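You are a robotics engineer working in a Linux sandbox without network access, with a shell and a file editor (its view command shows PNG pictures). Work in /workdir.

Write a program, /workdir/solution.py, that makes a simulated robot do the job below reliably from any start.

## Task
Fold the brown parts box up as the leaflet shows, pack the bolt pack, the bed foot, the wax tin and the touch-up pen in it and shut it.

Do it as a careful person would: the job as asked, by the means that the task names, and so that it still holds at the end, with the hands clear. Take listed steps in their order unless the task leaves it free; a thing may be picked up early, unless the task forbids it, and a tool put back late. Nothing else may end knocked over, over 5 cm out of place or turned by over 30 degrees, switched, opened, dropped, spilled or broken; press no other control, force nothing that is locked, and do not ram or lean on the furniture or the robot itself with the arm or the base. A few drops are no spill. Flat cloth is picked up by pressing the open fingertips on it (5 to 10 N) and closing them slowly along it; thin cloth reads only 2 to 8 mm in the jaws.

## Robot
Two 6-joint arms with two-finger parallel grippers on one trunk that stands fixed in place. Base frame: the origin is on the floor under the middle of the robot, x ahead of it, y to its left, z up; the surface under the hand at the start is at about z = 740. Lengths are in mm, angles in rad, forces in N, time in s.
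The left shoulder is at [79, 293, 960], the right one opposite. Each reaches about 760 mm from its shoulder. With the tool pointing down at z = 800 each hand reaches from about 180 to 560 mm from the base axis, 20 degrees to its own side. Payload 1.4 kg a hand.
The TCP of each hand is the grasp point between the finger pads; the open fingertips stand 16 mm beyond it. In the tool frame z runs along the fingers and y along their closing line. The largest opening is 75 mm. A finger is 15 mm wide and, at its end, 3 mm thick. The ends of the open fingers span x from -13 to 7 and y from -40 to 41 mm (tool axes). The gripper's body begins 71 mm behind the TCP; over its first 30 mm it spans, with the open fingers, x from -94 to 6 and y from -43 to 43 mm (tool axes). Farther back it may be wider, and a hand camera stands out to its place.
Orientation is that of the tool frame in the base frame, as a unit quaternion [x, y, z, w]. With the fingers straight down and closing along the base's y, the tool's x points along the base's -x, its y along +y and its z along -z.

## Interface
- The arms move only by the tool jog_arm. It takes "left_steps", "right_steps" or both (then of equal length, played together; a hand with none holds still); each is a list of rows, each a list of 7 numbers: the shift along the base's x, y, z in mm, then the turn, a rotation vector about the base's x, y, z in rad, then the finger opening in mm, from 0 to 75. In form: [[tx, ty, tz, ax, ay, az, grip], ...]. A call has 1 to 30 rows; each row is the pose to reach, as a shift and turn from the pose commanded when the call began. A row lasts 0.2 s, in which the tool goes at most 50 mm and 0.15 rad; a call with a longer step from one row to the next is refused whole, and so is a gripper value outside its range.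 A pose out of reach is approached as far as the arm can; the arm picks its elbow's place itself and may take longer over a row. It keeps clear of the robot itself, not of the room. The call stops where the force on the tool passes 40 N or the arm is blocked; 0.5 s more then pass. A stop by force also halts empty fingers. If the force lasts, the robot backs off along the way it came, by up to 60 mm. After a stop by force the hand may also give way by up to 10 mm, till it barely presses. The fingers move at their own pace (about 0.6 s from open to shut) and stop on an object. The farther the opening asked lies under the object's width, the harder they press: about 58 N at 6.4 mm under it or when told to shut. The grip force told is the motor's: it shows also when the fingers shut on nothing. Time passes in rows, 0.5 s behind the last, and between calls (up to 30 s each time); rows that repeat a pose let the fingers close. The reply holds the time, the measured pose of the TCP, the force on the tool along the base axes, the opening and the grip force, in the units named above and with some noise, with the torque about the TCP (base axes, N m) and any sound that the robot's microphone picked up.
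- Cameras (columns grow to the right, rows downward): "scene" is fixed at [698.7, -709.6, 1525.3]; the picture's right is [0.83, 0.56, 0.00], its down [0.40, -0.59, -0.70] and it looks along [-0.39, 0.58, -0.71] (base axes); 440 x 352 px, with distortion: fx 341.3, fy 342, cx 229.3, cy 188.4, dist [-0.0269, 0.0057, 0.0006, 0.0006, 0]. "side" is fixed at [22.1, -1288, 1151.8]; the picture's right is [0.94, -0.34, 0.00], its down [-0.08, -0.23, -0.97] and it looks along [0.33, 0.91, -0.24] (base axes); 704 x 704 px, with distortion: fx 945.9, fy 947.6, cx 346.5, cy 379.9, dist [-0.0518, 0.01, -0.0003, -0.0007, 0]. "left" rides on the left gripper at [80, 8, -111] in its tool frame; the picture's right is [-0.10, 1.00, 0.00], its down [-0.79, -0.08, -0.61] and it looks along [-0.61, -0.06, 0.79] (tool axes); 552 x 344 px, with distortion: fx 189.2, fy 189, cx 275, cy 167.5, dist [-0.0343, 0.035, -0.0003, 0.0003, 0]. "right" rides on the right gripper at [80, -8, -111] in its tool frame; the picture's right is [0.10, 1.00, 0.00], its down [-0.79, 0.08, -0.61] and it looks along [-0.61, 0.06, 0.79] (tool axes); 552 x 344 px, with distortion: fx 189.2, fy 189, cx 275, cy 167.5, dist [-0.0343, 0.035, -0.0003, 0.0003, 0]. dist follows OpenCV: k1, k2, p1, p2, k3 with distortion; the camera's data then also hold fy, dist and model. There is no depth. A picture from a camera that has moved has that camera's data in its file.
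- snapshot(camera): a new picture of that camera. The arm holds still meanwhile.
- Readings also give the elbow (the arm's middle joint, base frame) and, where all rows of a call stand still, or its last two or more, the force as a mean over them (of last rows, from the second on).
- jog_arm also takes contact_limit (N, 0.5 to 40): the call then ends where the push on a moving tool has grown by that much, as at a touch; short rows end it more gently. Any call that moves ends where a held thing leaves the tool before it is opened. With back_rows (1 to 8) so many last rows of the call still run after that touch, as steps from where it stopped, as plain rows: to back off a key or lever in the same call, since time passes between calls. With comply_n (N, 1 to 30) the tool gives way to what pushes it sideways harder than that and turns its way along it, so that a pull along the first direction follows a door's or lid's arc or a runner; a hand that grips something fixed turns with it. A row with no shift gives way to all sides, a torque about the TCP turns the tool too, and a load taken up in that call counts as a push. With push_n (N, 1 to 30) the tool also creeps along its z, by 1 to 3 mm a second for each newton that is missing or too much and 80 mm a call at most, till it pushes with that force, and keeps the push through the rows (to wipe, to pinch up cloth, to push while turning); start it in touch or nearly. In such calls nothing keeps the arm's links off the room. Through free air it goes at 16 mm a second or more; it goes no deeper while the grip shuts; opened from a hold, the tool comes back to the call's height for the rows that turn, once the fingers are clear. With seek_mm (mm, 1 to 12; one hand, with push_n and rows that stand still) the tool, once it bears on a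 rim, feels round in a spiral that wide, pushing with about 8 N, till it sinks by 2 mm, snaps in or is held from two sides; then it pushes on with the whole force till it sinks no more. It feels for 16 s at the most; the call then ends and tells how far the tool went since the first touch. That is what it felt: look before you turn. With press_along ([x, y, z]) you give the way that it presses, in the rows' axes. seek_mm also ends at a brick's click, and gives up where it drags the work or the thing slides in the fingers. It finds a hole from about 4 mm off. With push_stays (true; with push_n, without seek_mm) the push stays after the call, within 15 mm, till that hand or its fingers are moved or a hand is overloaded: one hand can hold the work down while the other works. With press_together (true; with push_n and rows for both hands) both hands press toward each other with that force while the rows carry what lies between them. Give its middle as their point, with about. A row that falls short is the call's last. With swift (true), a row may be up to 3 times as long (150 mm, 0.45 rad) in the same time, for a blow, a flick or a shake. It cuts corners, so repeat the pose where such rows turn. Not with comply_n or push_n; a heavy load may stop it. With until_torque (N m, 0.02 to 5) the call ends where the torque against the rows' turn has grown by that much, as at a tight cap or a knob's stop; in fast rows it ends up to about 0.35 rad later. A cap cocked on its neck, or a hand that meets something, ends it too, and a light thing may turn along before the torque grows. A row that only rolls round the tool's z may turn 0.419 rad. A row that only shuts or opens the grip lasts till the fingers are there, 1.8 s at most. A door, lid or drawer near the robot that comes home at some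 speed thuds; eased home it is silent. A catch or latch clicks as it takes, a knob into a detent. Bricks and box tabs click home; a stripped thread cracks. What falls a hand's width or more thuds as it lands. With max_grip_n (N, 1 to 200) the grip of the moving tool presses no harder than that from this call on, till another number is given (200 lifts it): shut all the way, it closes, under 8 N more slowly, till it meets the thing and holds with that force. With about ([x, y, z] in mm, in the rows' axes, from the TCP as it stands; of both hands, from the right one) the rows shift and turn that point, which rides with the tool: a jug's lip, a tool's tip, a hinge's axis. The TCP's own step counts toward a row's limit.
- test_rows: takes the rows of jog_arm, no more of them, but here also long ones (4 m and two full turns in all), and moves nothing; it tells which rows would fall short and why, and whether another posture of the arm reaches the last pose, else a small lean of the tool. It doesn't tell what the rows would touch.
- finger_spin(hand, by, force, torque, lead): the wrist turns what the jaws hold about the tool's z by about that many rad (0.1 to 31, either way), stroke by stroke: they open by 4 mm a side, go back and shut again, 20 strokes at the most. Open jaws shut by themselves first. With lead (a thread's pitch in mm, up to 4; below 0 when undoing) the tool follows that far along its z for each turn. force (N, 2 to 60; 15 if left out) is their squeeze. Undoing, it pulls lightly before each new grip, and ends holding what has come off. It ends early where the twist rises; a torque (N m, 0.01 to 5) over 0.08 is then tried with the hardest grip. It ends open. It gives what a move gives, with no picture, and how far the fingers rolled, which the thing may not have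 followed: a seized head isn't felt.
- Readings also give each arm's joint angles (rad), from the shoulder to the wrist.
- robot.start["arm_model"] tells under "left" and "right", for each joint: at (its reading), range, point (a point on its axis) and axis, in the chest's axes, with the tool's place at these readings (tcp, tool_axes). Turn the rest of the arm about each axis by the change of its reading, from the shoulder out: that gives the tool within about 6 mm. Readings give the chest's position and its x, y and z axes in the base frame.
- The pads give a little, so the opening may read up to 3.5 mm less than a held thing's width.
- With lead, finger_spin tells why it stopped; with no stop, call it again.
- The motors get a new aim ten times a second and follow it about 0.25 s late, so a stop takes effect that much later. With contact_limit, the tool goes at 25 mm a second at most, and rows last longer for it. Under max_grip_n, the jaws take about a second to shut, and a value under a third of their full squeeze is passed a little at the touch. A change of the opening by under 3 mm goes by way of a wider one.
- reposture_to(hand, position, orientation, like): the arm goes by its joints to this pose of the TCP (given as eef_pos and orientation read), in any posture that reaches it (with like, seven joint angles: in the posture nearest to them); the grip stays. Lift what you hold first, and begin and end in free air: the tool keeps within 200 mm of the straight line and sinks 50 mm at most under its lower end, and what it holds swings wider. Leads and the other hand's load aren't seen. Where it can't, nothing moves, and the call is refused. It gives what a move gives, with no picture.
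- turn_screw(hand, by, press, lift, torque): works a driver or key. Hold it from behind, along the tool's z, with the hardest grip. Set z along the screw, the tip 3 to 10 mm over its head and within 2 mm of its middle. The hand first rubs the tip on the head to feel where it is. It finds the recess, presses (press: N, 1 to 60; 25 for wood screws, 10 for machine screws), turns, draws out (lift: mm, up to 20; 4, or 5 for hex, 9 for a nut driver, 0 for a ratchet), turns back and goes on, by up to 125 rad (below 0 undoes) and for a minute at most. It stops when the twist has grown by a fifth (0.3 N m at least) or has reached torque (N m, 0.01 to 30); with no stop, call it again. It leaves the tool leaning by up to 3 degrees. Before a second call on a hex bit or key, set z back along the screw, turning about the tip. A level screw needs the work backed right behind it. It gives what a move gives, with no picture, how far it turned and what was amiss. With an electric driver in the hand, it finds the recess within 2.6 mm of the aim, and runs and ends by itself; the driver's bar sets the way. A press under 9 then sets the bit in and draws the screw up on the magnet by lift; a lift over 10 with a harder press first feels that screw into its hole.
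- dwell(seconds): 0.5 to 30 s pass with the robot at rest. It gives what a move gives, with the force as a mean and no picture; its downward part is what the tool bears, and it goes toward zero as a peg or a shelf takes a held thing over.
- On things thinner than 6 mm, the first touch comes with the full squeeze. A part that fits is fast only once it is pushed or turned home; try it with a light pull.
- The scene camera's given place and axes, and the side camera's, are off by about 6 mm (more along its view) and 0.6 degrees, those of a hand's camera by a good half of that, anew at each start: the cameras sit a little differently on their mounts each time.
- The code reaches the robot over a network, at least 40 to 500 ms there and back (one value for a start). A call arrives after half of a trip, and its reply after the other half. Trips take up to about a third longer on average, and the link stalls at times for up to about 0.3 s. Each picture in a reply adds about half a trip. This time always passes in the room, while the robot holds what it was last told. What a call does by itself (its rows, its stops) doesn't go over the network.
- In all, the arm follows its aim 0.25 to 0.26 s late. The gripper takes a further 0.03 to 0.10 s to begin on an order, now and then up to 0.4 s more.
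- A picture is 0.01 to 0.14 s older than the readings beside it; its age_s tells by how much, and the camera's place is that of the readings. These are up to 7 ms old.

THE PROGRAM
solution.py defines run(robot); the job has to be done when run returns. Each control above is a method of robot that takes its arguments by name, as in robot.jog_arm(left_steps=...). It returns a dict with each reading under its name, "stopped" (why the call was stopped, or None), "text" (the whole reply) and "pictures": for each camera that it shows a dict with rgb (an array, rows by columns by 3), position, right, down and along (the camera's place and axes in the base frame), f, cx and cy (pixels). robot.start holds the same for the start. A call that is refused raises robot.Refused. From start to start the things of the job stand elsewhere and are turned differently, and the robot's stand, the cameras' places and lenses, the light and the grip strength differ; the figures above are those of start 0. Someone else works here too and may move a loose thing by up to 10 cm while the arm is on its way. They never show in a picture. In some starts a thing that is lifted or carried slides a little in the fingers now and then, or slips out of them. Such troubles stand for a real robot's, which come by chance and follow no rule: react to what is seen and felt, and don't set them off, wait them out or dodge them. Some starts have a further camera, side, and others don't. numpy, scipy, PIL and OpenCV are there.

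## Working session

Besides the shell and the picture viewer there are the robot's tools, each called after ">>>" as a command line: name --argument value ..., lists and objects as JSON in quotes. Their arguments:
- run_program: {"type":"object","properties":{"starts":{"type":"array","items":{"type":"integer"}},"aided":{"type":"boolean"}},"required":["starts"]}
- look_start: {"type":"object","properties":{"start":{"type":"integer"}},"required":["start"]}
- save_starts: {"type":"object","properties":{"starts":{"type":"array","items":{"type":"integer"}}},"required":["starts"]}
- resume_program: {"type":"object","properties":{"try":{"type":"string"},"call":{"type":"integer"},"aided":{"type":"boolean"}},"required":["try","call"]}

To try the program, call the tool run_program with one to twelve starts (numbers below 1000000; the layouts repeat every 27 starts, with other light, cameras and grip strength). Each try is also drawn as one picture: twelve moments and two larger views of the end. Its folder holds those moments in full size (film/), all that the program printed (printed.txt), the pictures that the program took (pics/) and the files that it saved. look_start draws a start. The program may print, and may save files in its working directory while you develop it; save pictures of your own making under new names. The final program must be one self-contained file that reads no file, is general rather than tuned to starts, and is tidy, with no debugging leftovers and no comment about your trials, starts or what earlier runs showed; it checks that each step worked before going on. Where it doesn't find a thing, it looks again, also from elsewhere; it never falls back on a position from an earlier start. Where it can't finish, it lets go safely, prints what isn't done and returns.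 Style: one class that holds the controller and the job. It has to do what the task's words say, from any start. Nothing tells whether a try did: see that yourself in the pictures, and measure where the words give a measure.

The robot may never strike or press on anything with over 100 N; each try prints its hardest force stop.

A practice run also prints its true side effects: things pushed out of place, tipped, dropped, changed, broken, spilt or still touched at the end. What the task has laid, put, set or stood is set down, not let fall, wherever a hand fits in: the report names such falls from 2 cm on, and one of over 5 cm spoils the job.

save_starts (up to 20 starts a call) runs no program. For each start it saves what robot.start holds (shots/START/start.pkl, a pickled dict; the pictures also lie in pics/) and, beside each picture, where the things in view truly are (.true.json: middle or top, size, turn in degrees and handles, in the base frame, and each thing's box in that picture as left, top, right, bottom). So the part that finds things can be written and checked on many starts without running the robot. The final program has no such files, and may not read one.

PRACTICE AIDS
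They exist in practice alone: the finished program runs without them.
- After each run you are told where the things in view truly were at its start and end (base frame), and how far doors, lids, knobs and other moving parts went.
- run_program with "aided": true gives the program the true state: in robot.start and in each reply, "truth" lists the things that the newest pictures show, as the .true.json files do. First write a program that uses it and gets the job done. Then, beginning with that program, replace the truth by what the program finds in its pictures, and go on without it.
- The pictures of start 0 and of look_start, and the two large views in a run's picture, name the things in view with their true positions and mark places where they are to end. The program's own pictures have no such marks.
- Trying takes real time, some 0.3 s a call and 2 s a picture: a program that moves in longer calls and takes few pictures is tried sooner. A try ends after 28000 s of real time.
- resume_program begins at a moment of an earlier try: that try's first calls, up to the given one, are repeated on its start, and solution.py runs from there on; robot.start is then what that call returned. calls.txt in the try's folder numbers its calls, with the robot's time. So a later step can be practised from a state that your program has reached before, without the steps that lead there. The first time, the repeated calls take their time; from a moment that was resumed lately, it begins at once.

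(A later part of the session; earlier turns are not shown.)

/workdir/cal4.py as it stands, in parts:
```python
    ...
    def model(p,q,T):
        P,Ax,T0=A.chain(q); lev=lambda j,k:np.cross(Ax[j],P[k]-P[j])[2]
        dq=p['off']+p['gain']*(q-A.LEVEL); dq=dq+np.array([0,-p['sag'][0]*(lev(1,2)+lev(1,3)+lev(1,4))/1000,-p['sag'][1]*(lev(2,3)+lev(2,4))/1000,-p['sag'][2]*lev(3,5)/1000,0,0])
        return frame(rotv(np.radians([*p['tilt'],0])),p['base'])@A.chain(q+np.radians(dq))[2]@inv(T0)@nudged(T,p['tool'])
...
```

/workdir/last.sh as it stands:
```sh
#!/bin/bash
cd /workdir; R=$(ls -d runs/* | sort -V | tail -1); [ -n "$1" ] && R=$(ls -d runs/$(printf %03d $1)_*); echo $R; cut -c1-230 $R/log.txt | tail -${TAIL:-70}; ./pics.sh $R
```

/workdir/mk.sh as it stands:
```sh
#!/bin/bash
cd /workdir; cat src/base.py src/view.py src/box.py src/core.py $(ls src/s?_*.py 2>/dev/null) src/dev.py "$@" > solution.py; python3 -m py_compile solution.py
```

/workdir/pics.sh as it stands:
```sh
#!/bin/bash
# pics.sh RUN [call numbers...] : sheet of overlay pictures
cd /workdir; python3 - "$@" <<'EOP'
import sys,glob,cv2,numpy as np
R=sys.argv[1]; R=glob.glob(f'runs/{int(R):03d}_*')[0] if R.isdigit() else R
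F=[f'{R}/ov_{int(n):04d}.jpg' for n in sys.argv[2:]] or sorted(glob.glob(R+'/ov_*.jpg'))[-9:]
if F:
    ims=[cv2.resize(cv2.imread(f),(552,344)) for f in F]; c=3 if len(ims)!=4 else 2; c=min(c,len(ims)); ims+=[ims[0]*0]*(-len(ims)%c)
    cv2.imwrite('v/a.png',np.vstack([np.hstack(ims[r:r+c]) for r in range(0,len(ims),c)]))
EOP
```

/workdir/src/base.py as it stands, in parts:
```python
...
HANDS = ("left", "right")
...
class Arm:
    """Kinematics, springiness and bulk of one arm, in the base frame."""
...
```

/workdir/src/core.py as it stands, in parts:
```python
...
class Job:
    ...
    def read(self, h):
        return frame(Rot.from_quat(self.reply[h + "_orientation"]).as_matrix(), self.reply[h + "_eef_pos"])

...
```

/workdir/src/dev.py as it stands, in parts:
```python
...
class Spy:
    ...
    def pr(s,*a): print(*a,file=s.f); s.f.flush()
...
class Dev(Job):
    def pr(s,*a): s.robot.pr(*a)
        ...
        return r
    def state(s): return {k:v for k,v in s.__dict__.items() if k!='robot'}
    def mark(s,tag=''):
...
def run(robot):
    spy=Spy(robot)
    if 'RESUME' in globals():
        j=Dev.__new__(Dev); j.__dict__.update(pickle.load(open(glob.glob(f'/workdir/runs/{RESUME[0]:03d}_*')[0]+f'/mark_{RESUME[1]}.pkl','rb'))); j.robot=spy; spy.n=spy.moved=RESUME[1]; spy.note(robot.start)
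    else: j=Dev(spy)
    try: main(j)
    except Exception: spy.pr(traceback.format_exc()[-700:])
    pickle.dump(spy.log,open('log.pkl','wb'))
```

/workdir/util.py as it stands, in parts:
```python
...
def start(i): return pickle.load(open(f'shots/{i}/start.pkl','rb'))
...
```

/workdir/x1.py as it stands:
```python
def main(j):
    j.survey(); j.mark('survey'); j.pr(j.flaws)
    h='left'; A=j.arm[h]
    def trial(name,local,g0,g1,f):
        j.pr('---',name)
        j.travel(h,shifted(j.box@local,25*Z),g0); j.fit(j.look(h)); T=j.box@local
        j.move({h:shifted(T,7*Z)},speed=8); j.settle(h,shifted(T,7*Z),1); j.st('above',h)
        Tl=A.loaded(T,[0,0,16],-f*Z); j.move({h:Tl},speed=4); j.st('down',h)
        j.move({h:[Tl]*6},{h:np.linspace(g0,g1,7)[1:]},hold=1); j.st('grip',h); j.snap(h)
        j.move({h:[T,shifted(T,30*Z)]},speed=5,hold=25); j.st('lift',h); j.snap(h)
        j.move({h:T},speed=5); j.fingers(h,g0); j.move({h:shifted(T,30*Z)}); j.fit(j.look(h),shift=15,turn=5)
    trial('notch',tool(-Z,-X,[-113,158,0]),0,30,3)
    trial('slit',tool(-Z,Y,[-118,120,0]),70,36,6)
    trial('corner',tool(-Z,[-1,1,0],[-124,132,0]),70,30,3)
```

```bash
cd /workdir && ./last.sh
```

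```text
runs/022_start0
^^^^^^^^^^^
  File "solution.py", line 793, in fit
    pickle.dump(dict(state=s.state(),kw=kw,views=[{**{k:x for k,x in v.__dict__.items() if k not in('log','traits')},'rgb':v.rgb.round().astype(np.uint8)} for v in views],tang=s.tang(),tbox=s.tbox() if s.robot.truth else None),ope
    ~~~~~~~~~~~^^^^^^^^^^^^^^^^^^^^^^^^^^^^^^^^^^^^^^^^^^^^^^^^^^^^^^^^^^^^^^^^^^^^^^^^^^^^^^^^^^^^^^^^^^^^^^^^^^^^^^^^^^^^^^^^^^^^^^^^^^^^^^^^^^^^^^^^^^^^^^^^^^^^^^^^^^^^^^^^^^^^^^^^^^^^^^^^^^^^^^^^^^^^^^^^^^^^^^^^^^^^^^^^^^^^^^^
_pickle.PicklingError: Can't pickle <class '<run_path>.Arm'>: import of module '<run_path>' failed
```

```bash
cd /workdir && python3 - <<'EOF'
s=open('src/dev.py').read()
s=s.replace("if k!='robot'}","if k not in('robot','arm')}")
s=s.replace("j.robot=spy; spy.n","j.robot=spy; j.arm={h:Arm(j.model[h],np.array([0,0,960.])) for h in HANDS}; spy.n")
s=s.replace("else: j=Dev(spy)","else: j=Dev(spy); j.model=robot.start['arm_model']")
s=s.replace("spy.pr(traceback.format_exc()[-700:])","spy.pr('\\n'.join(l[:150] for l in traceback.format_exc().split('\\n') if l.strip(' ~^'))[-600:])")
open('src/dev.py','w').write(s)
EOF
./mk.sh x1.py
```

```text
(no output)
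```

>>> run_program --starts '[0]' --aided true

```text
start 0: the program ran to its end; ended at 149 s after 73 calls; force stops 0; side effects: none; picture: runs/023_start0/film.png
truly, at the start (base frame, mm): brown parts box middle [466.0, -21.0, 741.0], turned 3.0 degrees; bolt pack middle [540.0, -431.0, 751.0], turned -109.0 degrees; brown parts box inside top [466.0, -19.0, 743.0], turned 3.0 degrees; bed foot middle [419.0, -475.0, 751.0], turned 164.0 degrees; wax tin middle [484.0, 426.0, 750.0], turned 46.0 degrees; touch-up pen middle [347.0, 391.0, 749.0], turned 100.0 degrees; brown parts box left front ear middle [354.0, -148.0, 741.0], turned to -0.0 degrees (shut 90.0, open 0.0); brown parts box left lid wing middle [348.0, 217.0, 741.0], turned to 0.0 degrees (shut 90.0, open 0.0); brown parts box left back ear middle [344.0, 96.0, 741.0], turned to 0.0 degrees (shut 90.0, open 0.0); brown parts box lid middle [456.0, 219.0, 741.0], turned to 0.0 degrees (shut 90.0, open 0.0); brown parts box wall top middle [473.0, -172.0, 741.0], turned to -0.0 degrees (shut 90.0, open 0.0); brown parts box inner wall middle [474.0, -200.0, 741.0], turned to 0.0 degrees (shut 90.0, open 0.0); brown parts box front wall middle [471.0, -143.0, 741.0], turned to -0.0 degrees (shut 90.0, open 0.0); brown parts box back wall middle [461.0, 102.0, 741.0], turned to -0.0 degrees (shut 90.0, open 0.0); brown parts box left side middle [349.0, -26.0, 741.0], turned to 0.0 degrees (shut 90.0, open 0.0); brown parts box lid flap middle [451.0, 331.0, 741.0], turned to 0.0 degrees (shut 90.0, open 0.0)
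truly, at the end (base frame, mm): brown parts box middle [480.0, -35.0, 742.0], turned 4.0 degrees; bolt pack middle [540.0, -431.0, 751.0], turned -109.0 degrees; brown parts box inside top [480.0, -33.0, 743.0], turned 4.0 degrees; bed foot middle [419.0, -475.0, 751.0], turned 164.0 degrees; wax tin middle [484.0, 426.0, 750.0], turned 46.0 degrees; touch-up pen middle [347.0, 391.0, 749.0], turned 100.0 degrees; brown parts box left back ear middle [354.0, 78.0, 742.0], turned to -0.0 degrees (shut 90.0, open 0.0); brown parts box left lid wing middle [356.0, 200.0, 742.0], turned to -0.0 degrees (shut 90.0, open 0.0); brown parts box back wall middle [471.0, 87.0, 742.0], turned to -0.0 degrees (shut 90.0, open 0.0); brown parts box left side middle [363.0, -43.0, 742.0], turned to -0.1 degrees (shut 90.0, open 0.0); brown parts box lid middle [463.0, 204.0, 742.0], turned to 0.0 degrees (shut 90.0, open 0.0); brown parts box left front ear middle [372.0, -165.0, 742.0], turned to 0.0 degrees (shut 90.0, open 0.0); brown parts box right back ear middle [588.0, 95.0, 742.0], turned to 0.9 degrees (shut 90.0, open 0.0); brown parts box lid flap middle [455.0, 316.0, 742.0], turned to 0.0 degrees (shut 90.0, open 0.0); brown parts box right lid wing middle [569.0, 215.0, 741.0], turned to 0.0 degrees (shut 90.0, open 0.0); brown parts box inner wall middle [493.0, -214.0, 742.0], turned to 0.0 degrees (shut 90.0, open 0.0)
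truly, parts that move: brown parts box left front ear turns from 90 (shut) to 0 (open) degrees: -0 at the start, -0 to -0 on the way, 0 at the end; brown parts box left lid wing turns from 90 (shut) to 0 (open) degrees: 0 at the start, -0.1 to 0.9 on the way, -0 at the end; brown parts box left back ear turns from 90 (shut) to 0 (open) degrees: 0 at the start, 0 to 1.2 on the way, -0 at the end; brown parts box lid turns from 90 (shut) to 0 (open) degrees: 0 at the start, 0 to 0.1 on the way, 0 at the end; brown parts box wall top turns from 90 (shut) to 0 (open) degrees: -0 at the start, -0 to -0 on the way, 0 at the end; brown parts box inner wall turns from 90 (shut) to 0 (open) degrees: 0 at the start, 0 to 0 on the way, 0 at the end; brown parts box front wall turns from 90 (shut) to 0 (open) degrees: -0 at the start, -0 to -0 on the way, -0 at the end; brown parts box back wall turns from 90 (shut) to 0 (open) degrees: -0 at the start, -0.1 to -0 on the way, -0 at the end
```

```bash
cd /workdir && ./last.sh
```

```text
runs/023_start0
30 fit 5420/5715 box 467,-21,740,3 moved 2,-6,-0 err -1,1,-0,-0,-0,-0
== survey MARK 26 t=57
[-0.7 -0.5  0.9 -0.   0.   1.   0.   0.7 -0.3 -0.4 -0.8 -0.4 -0.3 -0.8  0.1 -0.  -0.6  0.  -0.2 -0.1  0.8 -0.2  0.3  0.6  0.3  0.  -0.2  0.3  0.5  0.4  0.3  1.  -0.3 -0.2 -1.1 -0.1  1.1 -0.5 -0.4
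 -0.4 -0.7  1.  -0.8 -1.  -0.8 -0.5  0.1 -0.3]
--- notch
32 fit 180/210 box 464,-22,740,2 moved -3,-1,-0 err 2,1,-1,-0,-0,-0
34 above l tip -114,158,7 lag -0,-1,-2,0,0,-0 g 0.0/44 | dB 2,1,-1,-0,-0,-0 
35 down l tip -113,158,-0 lag -2,2,-5,1,0,-0 g 0.0/44 | dB 2,1,-1,-0,-0,-0 
36 grip l tip -113,159,1 lag -1,1,-6,0,-0,0 g 8.6/0 | dB 4,4,0,-0,-0,1 
39 lift l tip -114,159,26 lag 1,-1,4,0,-0,-0 g 30.0/0 | dB 8,-11,0,-0,-0,-2 
44 fit 152/181 box 469,-36,740,1 moved 5,-14,-2 err 3,1,0,0,-0,0
--- slit
46 fit 104/130 box 470,-37,740,0 moved 1,-1,-0 err 2,2,0,0,-0,0
49 above l tip -118,120,7 lag -1,-0,-1,0,0,-1 g 70.3/0 | dB 2,2,0,0,-0,0 
50 down l tip -119,121,4 lag -5,1,-16,-0,1,-0 g 70.3/0 | dB 2,2,-0,-0,-0,0 
51 grip l tip -119,120,4 lag -6,2,-16,-0,2,-0 g 36.7/3 | dB 5,1,0,-0,-0,0 
54 lift l tip -119,121,27 lag 1,-1,3,-0,-0,-0 g 36.1/0 | dB 5,1,0,0,-0,0 
59 fit 104/132 box 471,-38,740,0 moved 1,-1,-0 err 2,3,0,0,-0,0
--- corner
61 fit 70/86 box 474,-37,740,1 moved 3,2,1 err -1,1,0,0,-0,-0
63 above l tip -125,133,7 lag 0,1,-1,0,0,0 g 70.7/0 | dB -1,1,0,0,-0,-0 
64 down l tip -125,133,4 lag -0,0,-9,0,0,0 g 70.7/0 | dB -1,1,0,0,-0,-0 
65 grip l tip -127,134,4 lag 1,-1,-10,-0,-0,0 g 30.7/1 | dB 10,5,0,0,-0,2 
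68 lift l tip -126,135,27 lag 2,-3,3,-0,-0,0 g 30.4/0 | dB 10,5,0,0,-0,2 
73 fit 71/88 box 478,-38,740,4 moved 4,-1,3 err 2,3,0,0,-0,-0
```

```bash
cd /workdir; ls; wc -l src/*.py; cat mk.sh last.sh pics.sh
```

```text
__pycache__
cal1.py
cal2.py
cal3.py
cal4.py
cal5.pkl
e1.py
e2.py
e3.py
e4.py
e5.py
e6.py
e7.py
e7b.py
e8.py
e9.py
last.sh
mk.sh
pics
pics.sh
runs
shots
solution.py
src
start0
t1.py
t2.py
t3.py
t4.py
templ.npy
util.py
v
x1.py
  188 src/base.py
  146 src/box.py
  224 src/core.py
   88 src/dev.py
   95 src/exp.py
   50 src/s1_find.py
  117 src/view.py
  908 total
#!/bin/bash
cd /workdir; cat src/base.py src/view.py src/box.py src/core.py $(ls src/s?_*.py 2>/dev/null) src/dev.py "$@" > solution.py; python3 -m py_compile solution.py
#!/bin/bash
cd /workdir; R=$(ls -d runs/* | sort -V | tail -1); [ -n "$1" ] && R=$(ls -d runs/$(printf %03d $1)_*); echo $R; cut -c1-230 $R/log.txt | tail -${TAIL:-70}; ./pics.sh $R
#!/bin/bash
# pics.sh RUN [call numbers...] : sheet of overlay pictures
cd /workdir; python3 - "$@" <<'EOP'
import sys,glob,cv2,numpy as np
R=sys.argv[1]; R=glob.glob(f'runs/{int(R):03d}_*')[0] if R.isdigit() else R
F=[f'{R}/ov_{int(n):04d}.jpg' for n in sys.argv[2:]] or sorted(glob.glob(R+'/ov_*.jpg'))[-9:]
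if F:
    ims=[cv2.resize(cv2.imread(f),(552,344)) for f in F]; c=3 if len(ims)!=4 else 2; c=min(c,len(ims)); ims+=[ims[0]*0]*(-len(ims)%c)
    cv2.imwrite('v/a.png',np.vstack([np.hstack(ims[r:r+c]) for r in range(0,len(ims),c)]))
EOP
```

```bash
cd /workdir; cat src/base.py src/box.py
```

```text
import numpy as np
import cv2
from scipy.spatial.transform import Rotation as Rot
from scipy.optimize import least_squares

HANDS = ("left", "right")
X, Y, Z = np.eye(3)
DOWN = np.diag([-1.0, 1.0, -1.0])
TABLE = 740.0


def unit(v):
    v = np.asarray(v, float)
    return v / np.linalg.norm(v, axis=-1, keepdims=True)


def rotv(v):
    """Matrix of a rotation vector."""
    return cv2.Rodrigues(np.asarray(v, float))[0]


def rot(axis, degrees):
    return rotv(np.asarray(axis, float) * np.radians(degrees))


def logr(R):
    return Rot.from_matrix(R).as_rotvec()


def frame(R=np.eye(3), p=(0, 0, 0)):
    T = np.eye(4)
    T[:3, :3], T[:3, 3] = R, p
    return T


def inv(T):
    return frame(T[:3, :3].T, -T[:3, :3].T @ T[:3, 3])


def apply(T, P):
    return np.asarray(P, float) @ T[:3, :3].T + T[:3, 3]


def about(point, axis, degrees):
    R = rot(axis, degrees)
    return frame(R, np.asarray(point, float) - R @ point)


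def blend(A, B, s):
    return frame(rotv(s * logr(B[:3, :3] @ A[:3, :3].T)) @ A[:3, :3], (1 - s) * A[:3, 3] + s * B[:3, 3])


def wrap(a):
    return (a + np.pi) % (2 * np.pi) - np.pi


def sind(a):
    return np.sin(np.radians(a))


def cosd(a):
    return np.cos(np.radians(a))


def tool(z, x, at, point=(0, 0, 16)):
    """Tool pose with the fingers along z, the camera towards x and a point of the tool at a place."""
    z = unit(z)
    x = unit(np.asarray(x, float) - z * (z @ x))
    R = np.c_[x, np.cross(z, x), z]
    return frame(R, np.asarray(at, float) - R @ point)


def proper(T):
    """The same tool pose with right-handed axes; the gripper is its own mirror image."""
    return T if np.linalg.det(T) > 0 else T * (1, -1, 1, 1)


def shifted(T, by):
    return frame(p=by) @ T


def twisted(T, twist):
    """T shifted (mm) and turned (degrees) about its own origin, along the base's axes."""
    return frame(rotv(np.radians(twist[3:6])) @ T[:3, :3], T[:3, 3] + twist[:3])


def twist_to(A, B):
    return np.r_[B[:3, 3] - A[:3, 3], np.degrees(logr(B[:3, :3] @ A[:3, :3].T))]


def hand_balls(opening):
    """Spheres (x, y, z, radius) that fill the gripper and its camera, in the tool's frame."""
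    finger = [(3, 2, 13, 3), (-5, 2, 13, 3), (2, 3, 3, 4), (-12, 3, 3, 4), (1, 4, -9, 5), (-11, 4, -9, 5),
              (-22, 4, -9, 5), (0, 6, -22, 7), (-16, 6, -22, 7), (-31, 6, -22, 7), (-3, 9, -37, 10),
              (-22, 9, -37, 10), (-42, 9, -37, 10), (-6, 13, -56, 14), (-32, 13, -56, 14),
              (-58, 13, -56, 14), (-83, 13, -61, 14)]
    balls = [(x, s * (y + opening / 2), z, r) for s in (1, -1) for x, y, z, r in finger]
    balls += [(x, y, -76, 17) for x in (-8, -44, -80) for y in (-30, 0, 30)]
    balls += [(-44, 0, z, 31) for z in (-105, -135, -165, -190)]
    balls += [(-82, 0, -97, 18), (10, 0, -122, 10), (35, 0, -122, 10), (60, 0, -122, 12), (88, 0, -120, 25)]
    return np.array(balls, float)


class Arm:
    """Kinematics, springiness and bulk of one arm, in the base frame."""
    USED = [0, 1, 3, 4, 5, 6]
    LEVEL = np.array([0, 0, np.pi / 2, 0, np.pi / 2, 0])
    STIFF = np.array([80, 80, 80, 10, 10, 10]) * 1e3

    def __init__(self, model, chest):
        self.q0 = np.array(model["at"])[self.USED]
        self.range = np.array(model["range"])[self.USED]
        self.point = np.array(model["point"])[self.USED] + chest
        self.axis = unit(np.array(model["axis"])[self.USED])
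        axes = Rot.from_matrix(np.array(model["tool_axes"]).T).as_matrix()
        self.tool0 = frame(axes, np.array(model["tcp"]) + chest)
        self.point, self.axis, self.tool0 = self.chain(self.LEVEL)
        self.q0 = self.LEVEL
        self.point[4, 2] = self.point[5, 2]

    def chain(self, q):
        """Joint points, joint axes and the tool's pose at these joint angles."""
        R, t, points, axes = np.eye(3), np.zeros(3), [], []
        for p, a, d in zip(self.point, self.axis, q - self.q0):
            points.append(R @ p + t)
            axes.append(R @ a)
            R = R @ rotv(a * d)
            t = points[-1] - R @ p
        return np.array(points), np.array(axes), frame(R, t) @ self.tool0

    def jacobian(self, q, point):
        points, axes, _ = self.chain(q)
        return np.vstack([np.cross(axes, point - points).T, axes.T])

    def solve(self, T):
        """Joint angles for a pose, and the least room (rad) that they leave to the joints' ends."""
        P, A, T = self.point, self.axis, proper(T)
        w = apply(T @ inv(self.tool0), P[4]) - P[0]
        azimuth = np.arctan2(w[1], w[0])
        M = rotv(-azimuth * Z) @ T[:3, :3] @ self.tool0[:3, :3].T
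        pitch, swing = np.arctan2(-M[2, 0], M[0, 0]), np.arcsin(np.clip(M[1, 0], -1, 1))
        roll = np.arctan2(-M[1, 2], M[1, 1])
        link = P[4, 0] - P[3, 0]
        out = np.hypot(w[0], w[1]) - link * np.cos(pitch) - (P[1, 0] - P[0, 0])
        up = w[2] + P[0, 2] - P[1, 2] + link * np.sin(pitch)
        a, b, c = P[2, 2] - P[1, 2], np.linalg.norm(P[3] - P[2]), np.hypot(out, up)
        cosine = (c * c - a * a - b * b) / (2 * a * b)
        bend = np.arccos(np.clip(cosine, -1, 1))
        q2 = np.arctan2(out, up) - np.arctan2(b * np.sin(bend), a + b * np.cos(bend))
        q3 = bend + np.arctan2(P[3, 2] - P[2, 2], P[3, 0] - P[2, 0])
        q = np.array([azimuth * A[0, 2], q2, q3, wrap(pitch - q2 - q3 + np.pi / 2),
                      np.pi / 2 + swing * A[4, 2], roll * A[5, 0]])
        room = min(np.min(q - self.range[:, 0]), np.min(self.range[:, 1] - q), (a + b - c) / 100)
        return q, room

    def loaded(self, T, point, force, moment=(0, 0, 0)):
        """The pose to command so that the tool rests at T while a point of it pushes (N) and twists (N mm)."""
        q = self.solve(T)[0]
        J = self.jacobian(q, apply(T, point))
        return self.chain(q + J.T @ np.r_[force, moment] / self.STIFF)[2] @ inv(self.chain(q)[2]) @ T

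    def flaws(self, T):
        """The twist of the tool for one spread of each flaw: joint zeros, sag, the arm's seat, the tool's seat."""
        T = proper(T)
        q = self.solve(T)[0]
        P, A, _ = self.chain(q)
        J = self.jacobian(q, T[:3, 3]) * np.repeat([np.pi / 180, 1], 3)[:, None]
        sag = [np.cross(A[j], (P[j + 1:5] - P[j]).sum(0))[2] / 1000 for j in (1, 2, 3)]
        seat = np.kron(np.diag([1.5, 0.3]), T[:3, :3])
        return np.c_[J * (1.2, 1.2, 1.2, 2.5, 2.5, 2.5), J[:, 1:4] * sag, 4 * np.eye(6, 3), seat]

    def balls(self, T, opening):
        """Spheres (x, y, z, radius) that fill the arm and its hand at a pose."""
        P, A, _ = self.chain(self.solve(T)[0])
        hand = hand_balls(opening)
        links = [[*(P[1] + s * (P[2] - P[1])), 42] for s in np.linspace(0.6, 1, 3)]
        links += [[*(P[2] + s * (P[3] - P[2])), 42] for s in np.linspace(0.15, 1, 7)]
        links += [[*(P[4] + 66 * A[4] * self.axis[4, 2]), 47]]
        return np.vstack([np.c_[apply(T, hand[:, :3]), hand[:, 3]], links])


def gap(a, b):
    """Clearance between two sets of spheres."""
    return np.min(np.linalg.norm(a[:, None, :3] - b[None, :, :3], axis=2) - a[:, None, 3] - b[None, :, 3])


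def other_hand(h):
    return HANDS[h == "left"]


def mirrored(outline):
    return [(-x, y) for x, y in outline[::-1]]


def whole(half):
    return half + mirrored(half)


def blank_panels():
    """Each panel of the flat blank: the panel it hangs on, a point of its crease, the way it points, its outline.

    The origin is the middle of the base, x runs across the blank and y towards the lid.
    """
    panels = {
        "base": (None, (0, 0), Y, whole([(91.5, -96.5), (91.5, 96.7)])),
        "front": ("base", (0, -96.5), -Y, whole([(93, -147.4), (93, -96.5)])),
        "top": ("front", (0, -147.4), -Y, whole([(89.5, -154.3), (89.5, -147.4)])),
        "inner": ("top", (0, -154.3), -Y, whole([(86.5, -201.7), (89.5, -154.3)])),
        "back": ("base", (0, 96.7), Y, whole([(91.5, 96.7), (91.5, 147.6)])),
        "lid": ("back", (0, 147.6), Y, whole([(87, 147.6), (87, 330.7)])),
        "flap": ("lid", (0, 330.7), Y, whole([(82, 330.7), (71.5, 372.7)])),
    }
    for s, mark in ((1, "+"), (-1, "-")):
        for name, parent, (x, y), way, outline in (
                ("side", "base", (91.5, 0), s * X, [(91.5, -93.2), (143, -93.2), (143, 93.2), (91.5, 93.2)]),
                ("front ear", "side" + mark, (118, -93.2), -Y,
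                 [(95, -151.8), (132, -151.8), (141.5, -133), (141.5, -93.2), (95, -93.2)]),
                ("back ear", "side" + mark, (118, 93.2), Y,
                 [(95, 93.2), (141.5, 93.2), (141.5, 131), (132, 150.4), (95, 150.4)]),
                ("wing", "lid", (87, 240), s * X,
                 [(87, 153), (104, 161.5), (118, 177), (130.5, 199), (130.5, 307), (87, 323)])):
            panels[name + mark] = (parent, (s * x, y), way, outline if s > 0 else mirrored(outline))
    return {name: (parent, np.array([*point, 1.5]), way, np.array(outline, float))
            for name, (parent, point, way, outline) in panels.items()}


PANELS = blank_panels()


def fold(pose, angles):
    """For each panel, the map from its place in the flat blank to its place in the room."""
    maps = {None: pose}
    for name, (parent, point, way, _) in PANELS.items():
        angle = angles.get(name, 0)
        maps[name] = maps[parent] @ about(point, (way[1], -way[0], 0), angle) if angle else maps[parent]
    return maps


def panel_gap(balls, T, name):
    """Clearance between spheres and a panel that lies at T."""
    p = apply(inv(T), balls[:, :3])
    a = PANELS[name][3]
    edge, d = np.roll(a, -1, 0) - a, p[:, None, :2] - a
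    along = np.clip((d * edge).sum(2) / (edge * edge).sum(1), 0, 1)
    aside = np.linalg.norm(d - along[..., None] * edge, axis=2).min(1)
    inside = (edge[:, 0] * d[..., 1] > edge[:, 1] * d[..., 0]).all(1)
    return np.hypot(np.where(inside, 0, aside), p[:, 2] - 1.5) - 1.5 - balls[:, 3]


def stand_gap(balls):
    """Clearance between spheres and the robot's own stand."""
    q = balls[:, [0, 2]] - (156, 864)
    return np.min(np.linalg.norm(np.maximum(q, 0), axis=1) + np.minimum(q.max(1), 0) - balls[:, 3])


def panel_hits(T, name, origin, targets):
    """Where, as a share of the way to each target, the rays from an origin pass through a panel; inf if they miss."""
    o, p = apply(inv(T), origin), apply(inv(T), targets)
    share = (1.5 - o[2]) / (p[:, 2] - o[2] + 1e-9)
    a = PANELS[name][3]
    edge, d = np.roll(a, -1, 0) - a, (o[:2] + share[:, None] * (p[:, :2] - o[:2]))[:, None] - a
    inside = (edge[:, 0] * d[..., 1] >= edge[:, 1] * d[..., 0]).all(1)
    return np.where(inside & (share > 0), share, np.inf)


def rim_points():
    """Points along the edges of all panels: the panel, the place, the edge's direction, whether it is a cut edge."""
    rims = []
    for index, (name, (parent, _, _, outline)) in enumerate(PANELS.items()):
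        points, ways = along_line(np.c_[np.vstack([outline, outline[:1]]), np.full(len(outline) + 1, 1.5)], 9)
        beyond = points + 0.5 * np.cross(ways, Z)
        joins = {other: np.isfinite(panel_hits(np.eye(4), other, 1e5 * Z, beyond)) for other in PANELS}
        cut = ~np.any(list(joins.values()), 0)
        keep = ~joins[parent] if parent else np.ones(len(points), bool)
        rims.append((np.full(keep.sum(), index), points[keep], ways[keep], cut[keep]))
    return [np.concatenate(part) for part in zip(*rims)]


RIM_PANEL, RIM, RIM_WAY, RIM_CUT = rim_points()
RIM_OUT = np.cross(RIM_WAY, Z)


def placed(maps, panel, points):
    """Points of the flat blank, each on its panel (by number), in the room."""
    T = np.array([maps[name] for name in PANELS])[panel]
    return np.einsum("nij,nj->ni", T[:, :3, :3], points) + T[:, :3, 3]


def card_edges(view, camera, maps, reach):
    """Look for the edges of the card near where a guess puts them, up to reach (mm) away.

    Gives the number of each point of RIM that is in sight, its place on the blank, the pixel where it was found,
    the edge's normal in the picture and a weight, which is zero where nothing was found.
    """
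    eye = camera[:3, 3]
    middle = placed(maps, RIM_PANEL, RIM)
    way = placed(maps, RIM_PANEL, RIM + RIM_WAY) - middle
    out = placed(maps, RIM_PANEL, RIM + RIM_OUT) - middle
    up = placed(maps, RIM_PANEL, RIM + Z) - middle
    pixel = np.linalg.norm(middle - eye, axis=1, keepdims=True) / view.focal[0]
    aside = unit(np.cross(way, middle - eye))
    aside *= np.where((aside * out).sum(1, keepdims=True) < 0, -1, 1)
    face = np.where((aside * up).sum(1, keepdims=True) < 0, -1.5, 1.5)
    corner = middle + face * up

    def first_hit(targets, skip_own):
        return np.min([np.where(skip_own & (RIM_PANEL == i), np.inf, panel_hits(maps[name], name, eye, targets))
                       for i, name in enumerate(PANELS)], 0)
    outer = np.minimum(first_hit(corner + (2 * pixel + 1) * aside, False),
                       first_hit(corner + (3 * pixel + 4) * aside, False))
    seen = (first_hit(middle - out, True) > 0.995) & (outer > 0.96)
    rim = np.isinf(outer)
    seen &= rim | (abs((aside * out).sum(1)) > 0.2)
    flat = RIM + np.where(rim[:, None], face, 0) * Z
    points = np.where(rim[:, None], corner, middle)
    pixels = view.project(points, camera)
    seen &= view.shows(pixels, 5) & (view.sample(view.hidden, pixels[None])[0] == 0)
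    index = np.flatnonzero(seen)
    if not len(index):
        return index, flat[index], pixels[index], pixels[index], np.zeros(0)
    span = np.clip(reach[index, None] / pixel[index], 2, 26)
    lines, normals, offsets = view.across(points[index], way[index], (points - aside)[index], span.max() + 2, camera)
    sideways = 1.5 * normals[:, None, ::-1] * (1, -1)
    profile = np.mean([view.sample(view.traits, lines + k * sideways) for k in (-1, 0, 1)], 0)
    before, at, after = profile[:, :-12], profile[:, 6:-6], profile[:, 12:]
    lines, offsets = lines[:, 6:-6], offsets[6:-6]
    browner = (before - after)[..., 0] / 0.12
    valley = (np.minimum(before, after) - at)[..., 1]
    shade = (abs(before - after)[..., 1] / 0.06 + np.maximum(valley, 0) / 0.02) * (browner < 2)
    score = np.where(rim[index, None], browner, shade) * (abs(offsets) <= span) * (view.sample(view.hidden, lines) == 0)
    best = (score / (1 + (offsets / span) ** 2)).argmax(1)
    rows = np.arange(len(index))
    found = (score[rows, best] > 1) & (abs(offsets[best]) < span[:, 0] - 0.2)
    return index, flat[index], lines[rows, best], normals, found * np.where(rim[index], 1, 0.5)
```

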